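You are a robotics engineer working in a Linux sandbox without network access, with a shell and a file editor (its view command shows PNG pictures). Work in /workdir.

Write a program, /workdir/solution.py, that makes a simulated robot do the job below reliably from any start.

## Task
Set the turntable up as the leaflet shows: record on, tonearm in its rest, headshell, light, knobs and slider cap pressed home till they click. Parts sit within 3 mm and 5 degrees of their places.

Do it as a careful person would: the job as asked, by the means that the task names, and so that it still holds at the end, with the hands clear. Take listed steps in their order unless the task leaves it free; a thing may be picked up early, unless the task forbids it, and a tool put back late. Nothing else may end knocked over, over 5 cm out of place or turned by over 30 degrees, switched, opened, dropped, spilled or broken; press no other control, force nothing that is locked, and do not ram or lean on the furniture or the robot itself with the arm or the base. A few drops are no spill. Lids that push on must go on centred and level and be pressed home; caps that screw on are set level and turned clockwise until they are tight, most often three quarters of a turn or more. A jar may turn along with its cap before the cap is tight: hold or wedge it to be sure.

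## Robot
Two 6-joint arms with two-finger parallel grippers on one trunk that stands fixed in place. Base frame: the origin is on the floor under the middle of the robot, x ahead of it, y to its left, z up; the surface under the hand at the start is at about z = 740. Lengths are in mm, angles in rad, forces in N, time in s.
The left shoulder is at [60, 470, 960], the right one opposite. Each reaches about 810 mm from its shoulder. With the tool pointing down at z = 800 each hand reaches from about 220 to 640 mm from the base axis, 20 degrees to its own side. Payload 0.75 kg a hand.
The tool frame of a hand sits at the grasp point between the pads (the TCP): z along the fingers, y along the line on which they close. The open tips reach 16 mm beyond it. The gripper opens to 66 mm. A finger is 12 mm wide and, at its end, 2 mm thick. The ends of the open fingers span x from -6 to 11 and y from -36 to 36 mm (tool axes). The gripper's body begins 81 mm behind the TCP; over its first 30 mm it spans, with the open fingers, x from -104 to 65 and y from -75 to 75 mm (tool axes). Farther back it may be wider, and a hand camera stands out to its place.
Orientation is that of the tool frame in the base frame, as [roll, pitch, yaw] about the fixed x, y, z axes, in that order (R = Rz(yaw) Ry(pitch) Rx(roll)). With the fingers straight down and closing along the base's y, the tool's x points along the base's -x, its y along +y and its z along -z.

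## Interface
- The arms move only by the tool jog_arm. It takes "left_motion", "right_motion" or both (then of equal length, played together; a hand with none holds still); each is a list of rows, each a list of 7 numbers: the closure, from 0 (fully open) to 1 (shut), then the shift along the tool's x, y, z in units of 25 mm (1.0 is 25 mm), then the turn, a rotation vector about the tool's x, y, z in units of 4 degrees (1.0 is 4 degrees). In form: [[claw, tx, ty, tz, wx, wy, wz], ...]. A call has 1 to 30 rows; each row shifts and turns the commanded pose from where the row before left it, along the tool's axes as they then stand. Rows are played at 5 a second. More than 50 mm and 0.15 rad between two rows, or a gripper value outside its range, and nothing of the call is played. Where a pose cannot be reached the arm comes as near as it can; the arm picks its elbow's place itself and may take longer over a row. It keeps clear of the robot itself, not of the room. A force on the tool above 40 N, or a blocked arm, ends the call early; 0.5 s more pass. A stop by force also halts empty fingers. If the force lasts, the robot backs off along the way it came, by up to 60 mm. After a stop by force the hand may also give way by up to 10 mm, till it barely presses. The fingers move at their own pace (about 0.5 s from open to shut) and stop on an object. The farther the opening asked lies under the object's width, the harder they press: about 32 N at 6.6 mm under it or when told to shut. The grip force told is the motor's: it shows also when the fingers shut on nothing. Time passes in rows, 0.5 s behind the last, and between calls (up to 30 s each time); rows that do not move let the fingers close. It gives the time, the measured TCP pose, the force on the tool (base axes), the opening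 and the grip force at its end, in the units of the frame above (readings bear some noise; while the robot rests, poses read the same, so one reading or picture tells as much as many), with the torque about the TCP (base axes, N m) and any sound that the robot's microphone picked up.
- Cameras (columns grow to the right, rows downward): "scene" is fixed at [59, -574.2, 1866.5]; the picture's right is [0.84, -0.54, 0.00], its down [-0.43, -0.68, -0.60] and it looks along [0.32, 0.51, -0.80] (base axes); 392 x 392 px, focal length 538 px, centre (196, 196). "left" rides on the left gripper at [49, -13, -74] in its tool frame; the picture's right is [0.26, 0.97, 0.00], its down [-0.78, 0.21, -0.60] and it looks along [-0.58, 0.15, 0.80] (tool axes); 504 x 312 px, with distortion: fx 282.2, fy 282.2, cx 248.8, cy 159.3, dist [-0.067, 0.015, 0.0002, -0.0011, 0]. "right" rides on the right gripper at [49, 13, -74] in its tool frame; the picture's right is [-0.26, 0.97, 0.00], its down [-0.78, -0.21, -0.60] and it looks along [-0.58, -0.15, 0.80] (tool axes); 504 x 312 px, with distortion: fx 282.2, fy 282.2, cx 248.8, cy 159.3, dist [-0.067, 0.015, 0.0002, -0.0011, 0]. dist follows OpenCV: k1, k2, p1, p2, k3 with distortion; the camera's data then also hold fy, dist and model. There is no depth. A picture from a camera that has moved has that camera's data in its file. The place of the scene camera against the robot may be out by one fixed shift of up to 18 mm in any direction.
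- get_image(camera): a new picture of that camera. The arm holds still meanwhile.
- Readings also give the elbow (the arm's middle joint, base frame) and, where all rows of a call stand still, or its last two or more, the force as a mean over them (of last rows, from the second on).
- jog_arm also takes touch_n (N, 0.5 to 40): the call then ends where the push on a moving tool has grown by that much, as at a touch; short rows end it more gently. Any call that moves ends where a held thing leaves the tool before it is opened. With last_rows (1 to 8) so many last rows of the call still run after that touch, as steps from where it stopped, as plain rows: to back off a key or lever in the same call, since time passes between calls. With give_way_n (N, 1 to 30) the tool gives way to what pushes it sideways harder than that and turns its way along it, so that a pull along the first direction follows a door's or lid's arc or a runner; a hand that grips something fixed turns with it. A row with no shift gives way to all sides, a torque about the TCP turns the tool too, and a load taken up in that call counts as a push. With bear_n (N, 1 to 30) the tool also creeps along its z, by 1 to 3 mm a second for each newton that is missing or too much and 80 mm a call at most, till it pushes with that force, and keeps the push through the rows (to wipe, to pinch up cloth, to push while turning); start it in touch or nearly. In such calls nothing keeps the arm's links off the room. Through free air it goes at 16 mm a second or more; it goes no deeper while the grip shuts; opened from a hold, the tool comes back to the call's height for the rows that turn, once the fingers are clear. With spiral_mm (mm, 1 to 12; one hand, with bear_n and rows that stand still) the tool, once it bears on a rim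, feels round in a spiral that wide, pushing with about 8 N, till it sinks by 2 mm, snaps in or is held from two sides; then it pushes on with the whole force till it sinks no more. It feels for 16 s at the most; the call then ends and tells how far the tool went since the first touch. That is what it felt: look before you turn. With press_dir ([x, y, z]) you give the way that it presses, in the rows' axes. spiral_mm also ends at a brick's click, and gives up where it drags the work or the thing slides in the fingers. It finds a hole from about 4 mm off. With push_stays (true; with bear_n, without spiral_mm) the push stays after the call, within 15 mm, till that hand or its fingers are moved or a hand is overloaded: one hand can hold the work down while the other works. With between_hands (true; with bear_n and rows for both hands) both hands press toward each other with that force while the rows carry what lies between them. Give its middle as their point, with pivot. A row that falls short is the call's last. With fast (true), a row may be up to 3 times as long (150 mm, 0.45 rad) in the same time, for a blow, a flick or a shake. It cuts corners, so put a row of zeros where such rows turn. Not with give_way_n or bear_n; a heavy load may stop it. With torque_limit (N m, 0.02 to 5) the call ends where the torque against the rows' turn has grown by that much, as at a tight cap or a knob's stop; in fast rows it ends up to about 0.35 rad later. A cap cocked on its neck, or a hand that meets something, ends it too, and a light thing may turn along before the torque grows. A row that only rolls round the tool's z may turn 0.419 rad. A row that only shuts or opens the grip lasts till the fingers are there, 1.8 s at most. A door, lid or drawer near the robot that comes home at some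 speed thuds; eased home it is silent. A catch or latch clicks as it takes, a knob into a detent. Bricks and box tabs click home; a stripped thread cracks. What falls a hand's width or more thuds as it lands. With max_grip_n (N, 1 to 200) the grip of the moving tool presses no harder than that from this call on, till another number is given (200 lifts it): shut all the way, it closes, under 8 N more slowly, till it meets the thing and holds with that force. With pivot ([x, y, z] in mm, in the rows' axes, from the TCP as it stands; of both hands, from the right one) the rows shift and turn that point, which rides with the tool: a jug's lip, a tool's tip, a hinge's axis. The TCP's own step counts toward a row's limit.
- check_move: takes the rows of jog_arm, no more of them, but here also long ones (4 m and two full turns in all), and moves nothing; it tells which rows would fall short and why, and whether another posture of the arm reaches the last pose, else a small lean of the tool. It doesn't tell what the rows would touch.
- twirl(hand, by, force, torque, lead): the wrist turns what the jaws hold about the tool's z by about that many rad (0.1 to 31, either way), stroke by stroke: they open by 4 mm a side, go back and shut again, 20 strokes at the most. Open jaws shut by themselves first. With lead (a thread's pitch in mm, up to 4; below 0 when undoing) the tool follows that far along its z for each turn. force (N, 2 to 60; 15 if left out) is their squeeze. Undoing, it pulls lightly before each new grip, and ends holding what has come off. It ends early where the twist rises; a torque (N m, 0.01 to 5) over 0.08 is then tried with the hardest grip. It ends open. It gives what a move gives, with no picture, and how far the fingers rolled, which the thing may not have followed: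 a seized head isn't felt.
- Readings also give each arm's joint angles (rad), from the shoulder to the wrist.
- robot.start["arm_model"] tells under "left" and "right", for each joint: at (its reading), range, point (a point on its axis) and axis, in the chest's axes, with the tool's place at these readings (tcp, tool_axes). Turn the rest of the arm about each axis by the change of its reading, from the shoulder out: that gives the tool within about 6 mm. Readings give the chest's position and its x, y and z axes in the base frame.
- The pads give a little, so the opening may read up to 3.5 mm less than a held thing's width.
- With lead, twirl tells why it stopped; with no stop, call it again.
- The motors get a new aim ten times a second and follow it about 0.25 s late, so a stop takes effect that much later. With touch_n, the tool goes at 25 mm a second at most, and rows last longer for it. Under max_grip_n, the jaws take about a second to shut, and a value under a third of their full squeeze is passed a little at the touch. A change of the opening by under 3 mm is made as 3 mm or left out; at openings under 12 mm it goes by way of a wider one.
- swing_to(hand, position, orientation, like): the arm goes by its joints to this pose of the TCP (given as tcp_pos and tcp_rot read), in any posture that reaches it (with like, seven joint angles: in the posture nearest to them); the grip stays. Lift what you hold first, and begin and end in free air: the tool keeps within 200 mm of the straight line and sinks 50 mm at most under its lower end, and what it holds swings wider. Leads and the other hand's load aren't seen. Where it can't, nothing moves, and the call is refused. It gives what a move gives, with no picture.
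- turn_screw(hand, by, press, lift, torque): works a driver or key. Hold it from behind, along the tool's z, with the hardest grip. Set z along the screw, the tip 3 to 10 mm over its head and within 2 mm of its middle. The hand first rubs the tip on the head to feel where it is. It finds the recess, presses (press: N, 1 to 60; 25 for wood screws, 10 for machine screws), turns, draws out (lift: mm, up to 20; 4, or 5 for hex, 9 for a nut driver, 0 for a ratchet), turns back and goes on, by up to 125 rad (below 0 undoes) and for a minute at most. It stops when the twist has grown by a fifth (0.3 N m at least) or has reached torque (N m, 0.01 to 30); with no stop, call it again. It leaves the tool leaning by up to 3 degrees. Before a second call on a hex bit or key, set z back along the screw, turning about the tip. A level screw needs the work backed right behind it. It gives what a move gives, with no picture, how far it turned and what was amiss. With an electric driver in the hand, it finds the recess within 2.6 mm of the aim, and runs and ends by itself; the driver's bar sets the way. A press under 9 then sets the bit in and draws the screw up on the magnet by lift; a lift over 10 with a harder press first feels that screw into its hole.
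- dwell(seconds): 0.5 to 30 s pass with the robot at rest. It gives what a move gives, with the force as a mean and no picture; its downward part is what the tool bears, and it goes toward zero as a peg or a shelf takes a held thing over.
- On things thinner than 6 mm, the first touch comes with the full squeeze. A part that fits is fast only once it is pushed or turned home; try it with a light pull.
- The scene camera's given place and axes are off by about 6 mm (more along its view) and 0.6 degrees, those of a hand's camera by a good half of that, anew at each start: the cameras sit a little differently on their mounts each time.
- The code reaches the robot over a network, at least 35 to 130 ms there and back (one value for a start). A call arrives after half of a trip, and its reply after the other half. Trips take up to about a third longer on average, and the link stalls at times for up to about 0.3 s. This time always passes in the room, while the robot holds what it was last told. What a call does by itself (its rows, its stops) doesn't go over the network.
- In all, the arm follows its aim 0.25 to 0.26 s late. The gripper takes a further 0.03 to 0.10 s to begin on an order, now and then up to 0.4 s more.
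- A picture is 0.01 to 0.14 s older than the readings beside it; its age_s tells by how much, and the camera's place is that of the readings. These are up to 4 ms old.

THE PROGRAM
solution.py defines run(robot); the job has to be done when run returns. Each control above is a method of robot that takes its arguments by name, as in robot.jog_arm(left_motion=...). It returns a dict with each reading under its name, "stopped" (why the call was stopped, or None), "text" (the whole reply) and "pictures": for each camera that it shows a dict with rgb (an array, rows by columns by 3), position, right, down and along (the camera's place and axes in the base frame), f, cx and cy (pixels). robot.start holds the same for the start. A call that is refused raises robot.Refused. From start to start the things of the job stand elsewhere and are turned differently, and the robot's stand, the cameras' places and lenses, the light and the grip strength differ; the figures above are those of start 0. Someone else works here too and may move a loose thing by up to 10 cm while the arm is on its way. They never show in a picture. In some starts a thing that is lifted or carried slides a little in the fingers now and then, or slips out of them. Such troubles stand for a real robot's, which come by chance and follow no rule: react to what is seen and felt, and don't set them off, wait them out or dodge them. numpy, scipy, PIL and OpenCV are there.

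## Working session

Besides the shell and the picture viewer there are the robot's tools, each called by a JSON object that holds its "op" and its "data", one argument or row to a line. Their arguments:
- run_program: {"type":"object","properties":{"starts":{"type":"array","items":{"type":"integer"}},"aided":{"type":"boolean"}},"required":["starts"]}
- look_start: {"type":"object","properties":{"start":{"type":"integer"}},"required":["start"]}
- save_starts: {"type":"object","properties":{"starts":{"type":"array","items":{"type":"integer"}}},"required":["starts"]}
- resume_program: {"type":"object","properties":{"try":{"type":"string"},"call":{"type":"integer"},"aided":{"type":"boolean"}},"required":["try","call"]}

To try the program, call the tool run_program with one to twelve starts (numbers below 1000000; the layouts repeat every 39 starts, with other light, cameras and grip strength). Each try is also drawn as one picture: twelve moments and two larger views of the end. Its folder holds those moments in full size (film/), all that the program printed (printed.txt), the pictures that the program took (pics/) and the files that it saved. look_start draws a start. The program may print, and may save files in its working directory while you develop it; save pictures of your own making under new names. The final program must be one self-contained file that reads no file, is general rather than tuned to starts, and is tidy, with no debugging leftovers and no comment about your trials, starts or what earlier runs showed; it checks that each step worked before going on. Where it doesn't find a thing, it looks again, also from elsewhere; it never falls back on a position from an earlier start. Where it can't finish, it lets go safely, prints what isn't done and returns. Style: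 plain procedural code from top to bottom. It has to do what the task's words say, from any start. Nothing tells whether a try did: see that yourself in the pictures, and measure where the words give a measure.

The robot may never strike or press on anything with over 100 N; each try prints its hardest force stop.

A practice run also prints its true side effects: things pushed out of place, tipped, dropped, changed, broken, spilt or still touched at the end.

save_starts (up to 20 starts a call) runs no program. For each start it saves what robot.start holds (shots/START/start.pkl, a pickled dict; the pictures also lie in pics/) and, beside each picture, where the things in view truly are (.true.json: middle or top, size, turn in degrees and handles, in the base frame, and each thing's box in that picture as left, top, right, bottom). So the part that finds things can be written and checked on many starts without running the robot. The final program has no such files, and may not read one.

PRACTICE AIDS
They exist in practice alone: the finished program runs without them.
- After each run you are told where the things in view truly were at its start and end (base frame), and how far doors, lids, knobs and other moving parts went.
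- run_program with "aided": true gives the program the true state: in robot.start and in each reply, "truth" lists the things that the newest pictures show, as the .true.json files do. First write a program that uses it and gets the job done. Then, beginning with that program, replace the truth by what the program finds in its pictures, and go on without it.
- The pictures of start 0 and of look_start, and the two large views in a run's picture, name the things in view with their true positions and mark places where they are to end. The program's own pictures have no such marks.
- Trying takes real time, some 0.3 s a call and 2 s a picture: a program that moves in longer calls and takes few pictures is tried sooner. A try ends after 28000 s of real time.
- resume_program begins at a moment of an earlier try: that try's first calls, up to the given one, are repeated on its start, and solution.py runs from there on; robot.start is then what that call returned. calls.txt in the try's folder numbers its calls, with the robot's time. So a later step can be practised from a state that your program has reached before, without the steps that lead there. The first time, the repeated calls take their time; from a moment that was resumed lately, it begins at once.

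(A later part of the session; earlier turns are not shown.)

```bash
cd /workdir && wc -l src/*.py && cat mk.sh && cat src/90_job.py
```

```text
   102 src/00_head.py
    87 src/10_geom.py
   126 src/20_shapes.py
    75 src/25_base.py
   123 src/27_parts.py
   164 src/30_fit.py
   129 src/40_kin.py
   172 src/50_move.py
   176 src/55_travel.py
   139 src/60_sight.py
   151 src/65_find.py
    89 src/67_survey.py
   230 src/70_plan.py
   433 src/80_handle.py
   193 src/90_job.py
  2389 total
#!/bin/bash
cat src/*.py dbg.py "$@" > solution.py && python -c "import solution;solution.run"
# ---------------------------------------------------------------- the job

def is_done(name):
    return name in JOB.seated and (name in JOB.clicked or not PARTS[name].clicks)


def note_loose(name, T):
    PLACES[name], JOB.evidence[name] = T, 0
    del JOB.seated[name]


def check_tonearm():
    """Looks from up to three sides till it sees the tonearm in its rest. Notes it as loose if it is seen elsewhere."""
    name = "headshell" if "headshell" in JOB.seated else "tonearm"
    seat, pivot, sightings = PARTS[name].seat, PARTS["tonearm"].seat, []
    for side in (0, 0.6, -0.6):
        for view in views_of([apply(PLACES["base"], (*REST, 0))[:2]], 250, (0, side, -1), DECK):
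            base = sight_base(view)
            found = measure(view, name, base @ seat, base @ pivot, [0.5, 0.5, 1, 0.03, 0.01, 0.12])
            T = found.T @ inv(seat) @ pivot
            trace("over", name=name, off=off_seat(name, found.T, base), turn=angle_between(base @ pivot, T))
            if found.good and angle_between(base @ pivot, T) < 4:
                return
            if found.good:
                sightings.append((found.support, T))
    if sightings:
        note_loose("tonearm", max(sightings, key=lambda sighting: sighting[0])[1])


def sight_weight():
    """Measures from above where the counterweight sits on its stub. Tells whether it was plainly seen."""
    name, seat = "counterweight", PARTS["counterweight"].seat
    for view in views_of([apply(PLACES["base"], seat[:3, 3])[:2]], 200, height=DECK + 30):
        base = sight_base(view)
        found = measure(view, name, base @ seat, base @ seat, [0.5, 0.5, 3, 0.02, 0.02, 0.02])
        trace("over", name=name, off=off_seat(name, found.T, base))
        if found.support > 0.7:
            JOB.seated[name] = shift(0, off_seat(name, found.T, base)[1], 0) @ seat
            return True
    return False


def check_weight():
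    """Sees to the counterweight, which creeps when the base slides. The base is slid again if it is out of reach."""
    fine = sight_weight() and abs(weight_error()) < 1.6 or nudge_weight() or abs(weight_error()) < 2
    room = None if fine else plan_room("counterweight", np.inf)
    if room:
        tow(*room)
    else:
        JOB.weight_in_doubt = False


def attempt(action, name, leg, stance):
    """Does something with a part. Unless that gets through, the tool's turn in the stance is noted as a poor one."""
    JOB.failed_turns.append(stance.tool[:3, :3])
    action(name, leg)
    JOB.failed_turns.pop()


def sits_as_planned(leg):
    arm, planned = ARMS[leg.hand], leg.start.hold
    return not arm.mishaps and norm((arm.hold - planned)[:3, 3]) < 3 and angle_between(arm.hold, planned) < 4


def carry_on(name):
    """Makes room for a part if it needs that, or else takes it on the next leg of its way."""
    hand, (cost, legs) = holder(name), plan_legs(name)
    awkward = not legs or not hand and cost > AWKWARD_COST - 2 * JOB.setbacks[name]
    room = plan_room(name, cost) if awkward else None
    if room:
        tow(*room)
    elif legs:
        leg = legs[0]
        if not hand:
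            attempt(pick_up, name, leg, leg.start)
        if hand or sits_as_planned(leg):
            attempt(set_down if not leg.end.seat else lay_disc if name in DISCS else seat_part, name, leg, leg.end)
    elif hand:
        put_aside(hand)
    else:
        forget(name)
        raise Setback(f"there is no way to bring the {name} to its place")


def has_unknown_ends(name):
    """Whether a part may lie the other way round from how it is noted."""
    toppled = name in JOB.handled and (name == "adapter" or "knob" in name)
    return (toppled or name in ("cap", "light")) and name not in JOB.ends_known


def take_a_step(name):
    """Does the next thing that brings a part nearer to its place."""
    for hand, arm in ARMS.items():
        if arm.held not in (None, name):
            put_aside(hand)
    if name in JOB.seated:
        press_from_above(name)
        if name not in JOB.clicked:
            note_loose(name, PLACES[name])
            raise Setback(f"the {name} didn't click")
        JOB.seated[name] = PARTS[name].seat
        note_base(PLACES["base"])
    elif name not in PLACES and not holder(name):
        JOB.evidence = dict.fromkeys(JOB.evidence, 0)
        look_for(name)
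    elif name in PLACES and has_unknown_ends(name):
        tell_ends_apart(name)
    else:
        carry_on(name)


def regroup(setback):
    """Takes the hands out of close quarters and finds out what they still hold."""
    for hand, arm in sorted(ARMS.items(), key=lambda item: not item[1].held):
        lift_off(hand)
        arm.mishaps += 1
        name = arm.held
        if name and arm.width < EMPTY_WIDTH:
            note_release(hand)
            set_opening(hand, 12)
            forget(name)
        elif name and not sight_held(take_picture(hand), hand) and name not in DISCS and arm.mishaps > 1:
            put_aside(hand)
            forget(name)
    if isinstance(setback, Missing) and str(setback) == "base":
        before = PLACES["base"][:3, 3]
        for hand in ARMS:
            park(hand)
        look_for_base(before)
        JOB.false_alarms += norm(PLACES["base"][:3, 3] - before) < 3
    elif isinstance(setback, Missing):
        forget(str(setback))
    elif JOB.part and PARTS[JOB.part].host == "tonearm" and JOB.setbacks[JOB.part] % 3 == 2:
        check_tonearm()


def next_part():
    return next((name for name in PARTS if not is_done(name)), None)


def assemble():
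    """Works on the first part that isn't done, tries again after each setback, and looks the whole over at the end."""
    steps, setback = Counter(), None
    while steps[JOB.part] < 40 and JOB.setbacks[JOB.part] < 9:
        steps[JOB.part] += 1
        try:
            if setback:
                pending, setback = setback, None
                regroup(pending)
            if JOB.weight_in_doubt and is_done(JOB.part) and is_done("counterweight"):
                check_weight()
                continue
            if JOB.part != next_part():
                JOB.part, JOB.failed_turns, JOB.false_alarms = next_part(), [], 0
                trace("part")
            if JOB.part:
                take_a_step(JOB.part)
                continue
            check_tonearm()
            if not next_part():
                check_weight()
                return
        except Setback as trouble:
            trace("SETBACK", why=repr(trouble))
            setback = trouble
            JOB.setbacks[JOB.part] += 1
    raise Setback(f"no headway with the {JOB.part or 'last check'} ({setback})")


def stand_clear():
    """Puts down what the hands still hold and takes them away."""
    for hand, arm in ARMS.items():
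        with suppress(Setback):
            lift_off(hand)
            if arm.held:
                put_aside(hand)
        with suppress(Setback):
            park(hand)


def run(robot):
    wake_up(robot)
    SHAPES.update(bystander_shapes(), base=base_shape(), hand=hand_shape())
    describe_parts()
    try:
        get_bearings()
        assemble()
    except Exception as trouble:
        trace("crash", why=trouble)
        print("Stopped:", trouble)
    stand_clear()
    undone = [name for name in PARTS if not is_done(name) or name == "counterweight" and abs(weight_error()) > 3]
    print("Not done: " + ", ".join(undone) if undone else "The turntable is set up.")
```

```bash
cd /workdir && cat src/80_handle.py
```

```text
# ---------------------------------------------------------------- picking up and putting down

def check_hold(hand):
    """Makes sure that the part is still between the fingers. Gives a picture, and whether it shows how the part sits."""
    if ARMS[hand].width < EMPTY_WIDTH:
        raise Setback(f"the {ARMS[hand].held} has left the fingers")
    view = take_picture(hand)
    return view, sight_held(view, hand)


def reach_for(leg):
    """Takes an open hand to just short of the start of a leg, and gives its picture from there."""
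    park(OTHER[leg.hand])
    if leg.start.opening < ARMS[leg.hand].width:
        set_opening(leg.hand, leg.start.opening)
    go_to(leg.hand, leg.start.tool @ shift(0, 0, -STANDOFF), leg.start.back)
    set_opening(leg.hand, leg.start.opening)
    return take_picture(leg.hand)


def is_cornered(leg):
    """Whether fingers that met a part askew have it by its corners, instead of having turned it."""
    return leg.start.askew and ARMS[leg.hand].width + PAD_GIVE > leg.width + 2


def take_hold(name, leg):
    """Shuts the fingers on a thing at its noted place. Gives how it then sits in the hand."""
    hand, arm, stance = leg.hand, ARMS[leg.hand], leg.start
    T = PLACES[name] @ inv(stance.pose) @ stance.tool
    if norm(T[:3, 3] - stance.tool[:3, 3]) > 12 or angle_between(T, stance.tool) > 15:
        raise Setback(f"the {name} has been moved")
    arm.retreat = T @ shift(0, 0, -STANDOFF)
    glide(hand, T @ shift(0, 0, -16), pace=8)
    settle(hand, T @ shift(0, 0, -16), TIP, 1.8, T[:3, 2])
    glide(hand, T, pace=5)
    if gap_between(tool_pose(hand), T, TIP)[:3] @ T[:3, 2] > 5:
        raise Setback(f"the fingers met something on the way to the {name}")
    settle(hand, T, TIP, 1.3)
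    trace("settled", miss=gap_between(tool_pose(hand), T, TIP))
    set_opening(hand, 0)
    trace("shut", width=arm.width, wanted=leg.width, miss=gap_between(tool_pose(hand), T, TIP))
    if arm.width < EMPTY_WIDTH or not -4.5 < arm.width + PAD_GIVE - leg.width < (12 if stance.askew else 4.5):
        set_opening(hand, stance.opening)
        raise Setback(f"the fingers didn't shut on the {name} as they should")
    return inv(tool_pose(hand)) @ (PLACES[name] if is_cornered(leg) else T @ stance.hold)


def pick_up(name, leg):
    hand, arm, view = leg.hand, ARMS[leg.hand], reach_for(leg)
    PLACES[name] = leg.start.pose
    sight_lying(view, name)
    arm.hold = take_hold(name, leg)
    arm.held, arm.retreat = name, moved(tool_pose(hand), leg.start.leave)
    forget(name)
    JOB.handled.add(name)
    arm.mishaps = 2 if is_cornered(leg) else 0
    withdraw(hand)
    check_hold(hand)


def ease_off(hand):
    """Takes away the push that a hand has built up."""
    arm = ARMS[hand]
    play(hand, np.linspace(arm.aim, aim_for(hand, arm.q, 0), 5)[1:])


def note_release(hand):
    """Notes that what a hand holds now lies where the hand has it."""
    arm = ARMS[hand]
    JOB.ends_known.add(arm.held)
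    PLACES[arm.held], JOB.evidence[arm.held], arm.held = tool_pose(hand) @ arm.hold, 0, None


def back_away(hand, opening):
    """Opens the fingers and draws them back."""
    set_opening(hand, opening)
    ARMS[hand].retreat = tool_pose(hand) @ shift(0, 0, -STANDOFF)
    withdraw(hand)


def let_go(hand, opening):
    ease_off(hand)
    note_release(hand)
    back_away(hand, opening)


def lower_onto_table(hand, T, opening):
    ARMS[hand].retreat = tool_pose(hand)
    glide(hand, moved(T, 4 * UP), pace=6)
    glide(hand, moved(T, -1.5 * UP), pace=3, free=False)
    trace("down", miss=gap_between(tool_pose(hand), T, TIP))
    let_go(hand, opening)


def set_down(name, leg):
    """Stands a part on the table, to take it anew."""
    hand, stance = leg.hand, leg.end
    go_to(hand, moved(stance.tool, stance.leave), stance.away)
    check_hold(hand)
    lower_onto_table(hand, stance.pose @ inv(ARMS[hand].hold), stance.opening)
    sight_lying(take_picture(hand), name)


def put_aside(hand):
    """Puts what a hand holds down on a free spot, whichever way up."""
    arm = ARMS[hand]
    points = np.vstack([apply(arm.hold, SHAPES[arm.held]["points"]), finger_shape(arm.width + 12)["points"]])
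    spots = free_spots(arm.held, np.vstack([circle_points(share * SHAPES[arm.held]["radius"], 0) for share in (0.4, 1)]))
    middle = apply(arm.hold, SHAPES[arm.held]["middle"])
    poses = np.array([pose(R, spot - R @ middle * [1, 1, 0] + (32 - (points @ R[2]).min()) * UP)
                      for spot in spots for R in downward_turns(hand, spot)]).reshape(-1, 4, 4)
    T = go_to_best(hand, poses, 5 * poses[:, 2, 2] + 5 * np.abs(poses[:, 2, 1]), 15)
    if T is None:
        raise Setback(f"there is no room to put the {arm.held} down")
    lower_onto_table(hand, moved(T, -29 * UP), arm.width + 12)


def drag(hand, end):
    """Takes the tool and the thing that it has hold of to the end pose, pulling harder for as long as it lags."""
    arm, start, scale = ARMS[hand], tool_pose(hand), np.repeat([1, 80], 3)
    whole, force, done = gap_between(start, end) * scale, 0, 0
    step = 6 / norm(whole)
    for _ in range(30):
        q = exact_joints(hand, between(start, end, min(done + step, 1)), arm.q)
        pull = force * (unit(whole[:3]) + 0.3 * UP) @ jacobian(hand, q, TIP)[:3]
        aim = aim_for(hand, q, np.tanh((q - arm.q) / 0.002)) + COMPLIANCE * pull
        if joint_room(hand, q) < 0 or play(hand, np.linspace(arm.aim, aim, 3)[1:], rest=2):
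            break
        before, done = done, gap_between(start, tool_pose(hand)) * scale @ whole / (whole @ whole)
        force += 2.5 * (done - before < step / 3)
        trace("tow", done=100 * done, n=force, miss=gap_between(tool_pose(hand), between(start, end, done)), force=arm.force)
        if done > 1 - step / 2 or force > 30:
            break


def tow(thing, goal, leg):
    """Takes hold of the base or the rack and slides it to the goal."""
    hand, view = leg.hand, reach_for(leg)
    if thing == "base":
        sight_base(view)
    else:
        with suppress(Missing):
            sight_lying(view, thing)
    before, hold = PLACES[thing], take_hold(thing, leg)
    drag(hand, goal @ inv(leg.start.pose) @ tool_pose(hand))
    ease_off(hand)
    T = tool_pose(hand) @ hold
    note_slid(thing, pose(rz(heading(T[:3, 0])), [*T[:2, 3], TABLE]))
    back_away(hand, leg.start.opening)
    if thing == "base":
        JOB.weight_in_doubt = "counterweight" in JOB.seated
        add_stand(PLACES["base"])
        calibrate()
        look_for_base(PLACES["base"][:3, 3])
    way = (PLACES[thing] - before)[:3, 3]
    trace("towed", thing=thing, wanted=(goal - before)[:3, 3], way=way, turn=wrap(heading(PLACES[thing][:3, 0]) - heading(before[:3, 0])))
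    if norm(way) < 5 and angle_between(PLACES[thing], before) < 5:
        raise Setback(f"the {thing} didn't slide")
    JOB.towed[thing] = JOB.towed.get(thing, 0) + way


# ---------------------------------------------------------------- seating the parts

def seat_frame(view, name, base):
    """The base as seen in a picture, shifted by as much as the part that takes the named one sits off its place."""
    host = PARTS[name].host
    if host not in JOB.seated:
        return base
    nominal, T = PARTS[host].seat, base @ JOB.seated[host]
    doubt, tilt = (0.7, 0.004) if PARTS[host].round else (0.4, 0.025)
    found = measure(view, host, T, T @ shift(0, 0, 8), [doubt, doubt, 0.4, tilt, tilt, 0.012], tries=600)
    actual = inv(base) @ found.T if found.good else JOB.seated[host]
    trace("host", change=step_of(inv(nominal) @ actual))
    return base @ (shift(actual[:3, 3] - nominal[:3, 3]) if PARTS[host].round else actual @ inv(nominal))


def come_close(hand, entry, way, nose, hover):
    """Comes up to the entry in steps that all go the same way, so that no joint has to turn back at the end."""
    ARMS[hand].retreat = moved(entry, -way * max(hover + 4, (entry - tool_pose(hand))[:3, 3] @ way))
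    for left in (0.5 * hover, 0):
        glide(hand, moved(entry, -way * left), pace=4)
    settle(hand, entry, nose, 0.7, way, tries=10)
    trace("close", miss=gap_between(tool_pose(hand), entry, nose))


def wiggle(hand, T, nose, way, radius):
    """Bears lightly on a rim at T while the nose twists and rubs across the hole, each time in a new direction."""
    q, steps = exact_joints(hand, T, ARMS[hand].q), np.arange(29)
    J = jacobian(hand, q, nose)
    spots = radius * np.sin(steps * np.pi / 4)[:, None] * np.c_[np.cos(0.14 * steps), np.sin(0.14 * steps)]
    moves = np.c_[spots @ np.linalg.svd(way[None])[2][1:], np.outer(0.012 * radius * np.sin(steps * np.pi / 7), way)]
    path = q + moves @ np.linalg.pinv(J).T
    aims = aim_for(hand, path[1:], np.tanh(np.diff(path, axis=0) / 0.0007))
    play(hand, aims + COMPLIANCE * (4 * way @ J[:3]), rest=2)


def push_in(hand, T, nose, way, slack):
    """Slides a part onto its seat at T, a few mm at a time, till no more than the slack is left."""
    def left():
        return gap_between(tool_pose(hand), T, nose)[:3] @ way

    radii = [1.6, 2.2, 3, 4, 5][:2 if JOB.part == "light" and not ARMS[hand].mishaps else 5]
    while left() > slack and JOB.part not in JOB.clicked:
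        goal = max(left() - 6, 0)
        glide(hand, moved(T, -way * goal), pace=3, free=False)
        if left() > max(goal + 2.5, slack):
            trace("stuck", goal=goal, left=left(), miss=gap_between(tool_pose(hand), moved(T, -way * left()), nose))
            if not radii:
                raise Setback("the part doesn't go in")
            if left() < 5:
                slack = 5
            wiggle(hand, moved(T, -way * left()), nose, way, radii.pop(0))
    trace("in", left=left(), miss=gap_between(tool_pose(hand), T, nose))


def press(hand, T, point, way, most, lean=np.zeros(3)):
    """Pushes harder step by step, keeping the point in line with T, till something clicks or gives way."""
    arm = ARMS[hand]
    for force in np.arange(2.5, most + 1, 2.5):
        J, gap = jacobian(hand, arm.q, point), gap_between(tool_pose(hand), T, point)
        left = gap[:3] @ way
        if JOB.part in JOB.clicked or left < -4:
            break
        gap[:3] -= left * way
        step = COMPLIANCE * (2.5 * (way + lean) @ J[:3]) + 0.6 * np.linalg.pinv(J) @ gap
        if play(hand, arm.aim + np.outer([0.5, 1], step), rest=3):
            break
    trace("press", n=force, left=gap_between(tool_pose(hand), T, point)[:3] @ way, miss=gap_between(tool_pose(hand), T, point), force=arm.force)


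def bear_down(hand, tops, prices, force):
    """Presses with the shut fingertips on the best of some points of the base's frame. Tells whether it reached one."""
    set_opening(hand, 0)
    base, turns = PLACES["base"], downward_turns(hand, apply(PLACES["base"], tops[0]))
    poses = np.array([pose(R, top + 12 * UP - R @ TIP) for top in apply(base, tops) for R in turns])
    costs = np.repeat(prices, len(turns)) + 8 * poses[:, 2, 2] + 4 * np.abs(poses[:, 2, 1])
    over = go_to_best(hand, poses, costs, 6)
    if over is None:
        return False
    T = moved(sight_base(take_picture(hand)) @ inv(base) @ over, -12 * UP)
    come_close(hand, moved(T, 4 * UP), -UP, TIP, 8)
    glide(hand, moved(T, -UP), pace=3, free=False)
    press(hand, T, TIP, -UP, force)
    return True


def lift_off(hand):
    if ARMS[hand].retreat is not None:
        ease_off(hand)
        withdraw(hand)


def press_from_above(name):
    """Presses a part that stands on its seat home with the shut fingertips."""
    top = apply(JOB.seated[name], (0, 0, SHAPES[name]["points"][:, 2].max()))
    for hand in nearer_first(PLACES[name][:3, 3]):
        park(OTHER[hand])
        if bear_down(hand, [top], [0], 32.5):
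            lift_off(hand)
            return
    raise Setback(f"no hand reaches the top of the {name}")


def trim_weight(hand, T, way):
    """Slides the counterweight along its stub till the camera sees it at its place."""
    for _ in range(8):
        view = check_hold(hand)[0]
        base = seat_frame(view, "counterweight", sight_base(view))
        left = ((base @ PARTS["counterweight"].seat)[:3, 3] - (tool_pose(hand) @ ARMS[hand].hold)[:3, 3]) @ way
        trace("trim", left=left)
        if abs(left) < 0.9:
            break
        goal = moved(T, way * ((tool_pose(hand)[:3, 3] - T[:3, 3]) @ way + left))
        settle(hand, goal, apply(ARMS[hand].hold, (0, 0, 0)), 0.7, tries=5, free=False)


def plug_headshell(hand, T, nose, way):
    """Presses the headshell home while the other hand keeps the base from sliding."""
    other = OTHER[hand]
    bear_down(other, BRACE_SPOTS, np.abs(BRACE_SPOTS[:, 0] - PIVOT[0]) / 60, 17.5)
    press(hand, T, nose, way, 27.5, lean=-0.25 * UP)
    ease_off(hand)
    lift_off(other)
    if "headshell" not in JOB.clicked:
        raise Setback("the headshell didn't click")


def sight_seated(view, name):
    """Checks a part that has been let go on its seat, and notes it as a piece of the turntable."""
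    base, part = sight_base(view), PARTS[name]
    found = measure(view, name, PLACES[name], shift(PLACES[name][:3, 3]), [2, 2, 2, 0.04, 0.04, 0.04])
    off, turn = off_seat(name, found.T, base), heading((inv(base @ part.seat) @ found.T)[:3, 0])
    line = unit((found.T - view["T"])[:3, 3]) @ base[:3, :3]
    trace("result", off=off, tilt=np.degrees(np.arccos(min(1, abs((base @ part.seat)[:3, 2] @ found.T[:3, 2])))))
    if found.count > 25 and found.support < 0.45:
        raise Missing(name)
    if norm(off - 0.6 * (off @ line) * line) > (12 if part.clicks else 4.5) or name == "tonearm" and abs(turn) > 5:
        PLACES[name] = found.T
        raise Setback(f"the {name} is off its place")
    slides = name == "counterweight" or part.clicks and name not in JOB.clicked
    JOB.evidence.pop(name)
    JOB.seated[name] = moved(part.seat, slides * (off @ part.way) * part.way) @ pose(rz(turn))
    note_base(PLACES["base"])


def weight_error():
    """How far along its stub the counterweight sits from its place."""
    return off_seat("counterweight", JOB.seated["counterweight"], np.eye(4))[1]


def nudge_weight():
    """Slides the counterweight along its stub till a close look shows it in place. Tells whether it is in reach."""
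    name, part = "counterweight", PARTS["counterweight"]
    stop = make_stop(name, part.holds, seat_poses(name), np.zeros(3))
    leg = next(iter(best_route(name, [stop, stop], part.widths, part.costs)[1]), None)
    if not leg:
        return False
    hand, seat = leg.hand, inv(PLACES["base"]) @ leg.start.pose
    view = reach_for(leg)
    for tries_left in (3, 2, 1, 0):
        base = sight_base(view)
        found = measure(view, name, base @ part.seat, shift((base @ part.seat)[:3, 3]), [2.5, 2.5, 2, 0.03, 0.03, 0.03])
        if found.count > 25 and found.support < 0.45:
            raise Missing(name)
        error = off_seat(name, found.T, base)[1] if found.good else 0
        trace("nudge", error=error)
        JOB.seated[name] = shift(0, error, 0) @ part.seat
        if abs(error) < 1.4 or not tries_left:
            return True
        PLACES[name] = base @ shift(0, error, 0) @ seat
        take_hold(name, leg)
        with suppress(Setback):
            settle(hand, moved(tool_pose(hand), -error * base[:3, 1]), TIP, 0.5, free=False)
        ease_off(hand)
        back_away(hand, leg.start.opening)
        view = take_picture(hand)


def check_base(hand):
    """The base's pose, as seen by the hand that brings a part or, if that sees too little of it, by the other one."""
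    view = take_picture(hand)
    base = sight_base(view)
    if view["shows_base"]:
        return base
    ARMS[hand].retreat = tool_pose(hand)
    for view in views_of(apply(PLACES["base"], [(110, 0, 0), (-110, 0, 0)])[:, :2], 320):
        sight_base(view)
        if view["shows_base"]:
            break
    return PLACES["base"]


def watch_from_aside(hand, name):
    """Brings the other camera up to look across a hand's sight line, if that is needed. Tells whether it is there."""
    arm, tool = ARMS[hand], tool_pose(hand)
    target, across = apply(tool @ arm.hold, PARTS[name].nose), tool[:3, 1]
    squint = tool[:3, :3] @ ry(SIGHT_SLANT)[:, 2] @ PLACES["base"][:3, :3] @ PARTS[name].way
    across = across * np.sign(across @ (target - SHOULDERS[OTHER[hand]]))
    arm.retreat = tool
    return (abs(squint) < 0.55 or arm.mishaps > 0) and watch(OTHER[hand], target, 230, across - UP)


def sight_at_seat(hand, name, aside):
    """Measures how a part sits in the hand, and gives the frame of its seat."""
    side_view = take_picture(OTHER[hand]) if aside else None
    side_base = sight_base(side_view) if aside else None
    view, seen = check_hold(hand)
    base = sight_base(view)
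    if not (aside and sight_from_aside(side_view, hand, side_base @ inv(base) @ tool_pose(hand)) or seen):
        raise Setback(f"the {name} isn't in the fingers as it should be")
    return seat_frame(view, name, base)


def seat_part(name, leg):
    hand, arm, stance, part = leg.hand, ARMS[leg.hand], leg.end, PARTS[name]
    seat, hover = inv(PLACES["base"]) @ stance.pose, inv(PLACES["base"]) @ moved(stance.tool, stance.leave)
    go_to(hand, PLACES["base"] @ hover @ shift(0, 0, -25), stance.away)
    glide(hand, check_base(hand) @ hover, pace=8)
    aside = watch_from_aside(hand, name)
    base = sight_at_seat(hand, name, aside)
    T, way, nose = base @ seat @ inv(arm.hold), base[:3, :3] @ part.way, apply(arm.hold, part.nose)
    come_close(hand, moved(T, -way * (part.engaged + 1.5)), way, nose, min(part.hover, 12) - 1.5)
    push_in(hand, T, nose, way, min(part.engaged - 3.5, 7.5) if part.clicks else 2.5)
    if name == "counterweight":
        trim_weight(hand, T, way)
    elif name == "headshell" and name not in JOB.clicked:
        plug_headshell(hand, T, nose, way)
    else:
        press(hand, T, nose, way, 27.5 if part.clicks else 5)
    if part.clicks and name not in JOB.clicked:
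        base = sight_at_seat(hand, name, aside)
        if norm(np.cross(gap_between(tool_pose(hand) @ arm.hold, base @ seat, part.nose)[:3], way)) > 3:
            raise Setback(f"the {name} went in beside its place")
    let_go(hand, stance.opening)
    sight_seated(take_picture(hand), name)
    if name == "counterweight" and abs(weight_error()) > 1.6:
        nudge_weight()


def lay_disc(name, leg):
    """Lowers a disc over the spindle, guided by the other hand's camera."""
    hand, arm, stance, part = leg.hand, ARMS[leg.hand], leg.end, PARTS[name]
    watcher, middle = OTHER[hand], apply(inv(PLACES["base"]) @ stance.pose, (0, 0, 1))

    def look(sizes):
        view = take_picture(watcher)
        base = seat_frame(view, name, sight_base(view))
        found = measure(view, name, tool_pose(hand) @ arm.hold, tool_pose(hand) @ shift(0, 0, 85), sizes)
        if not found.good:
            found = measure(view, name, tool_pose(hand) @ arm.hold, tool_pose(hand), [5, 1, 5, 0.06, 0.25, 0.06], 8000)
        trace("disc", change=step_of(inv(tool_pose(hand)) @ found.T @ inv(arm.hold)), off=(inv(base @ part.seat) @ found.T)[:3, 3])
        if not found.good:
            raise Setback(f"the {name} isn't in the fingers as it should be")
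        arm.hold = inv(tool_pose(hand)) @ found.T
        hole = apply(arm.hold, (0, 0, 1))
        return moved(stance.tool, apply(base, middle) - apply(stance.tool, hole)), hole

    go_to(hand, moved(stance.tool, stance.leave + 25 * UP), stance.away)
    glide(hand, moved(stance.tool, stance.leave), pace=8)
    check_hold(hand)
    arm.retreat = tool_pose(hand)
    if not watch(watcher, apply(PLACES["base"], (-30, 5, DECK + 40)), 270):
        raise Setback("the spindle can't be watched")
    T, hole = look([4, 2, 4, 0.04, 0.01, 0.04])
    come_close(hand, moved(T, UP * (part.engaged + 1.5)), -UP, hole, 10)
    T, hole = look([1, 1, 1, 0.01, 0.01, 0.01])
    settle(hand, moved(T, UP * (part.engaged + 1.5)), hole, 0.6, UP, tries=10)
    push_in(hand, T, hole, -UP, 3.5)
    let_go(hand, 14)
    PLACES[name] = PLACES["base"] @ part.seat
    sight_seated(take_picture(watcher), name)
```

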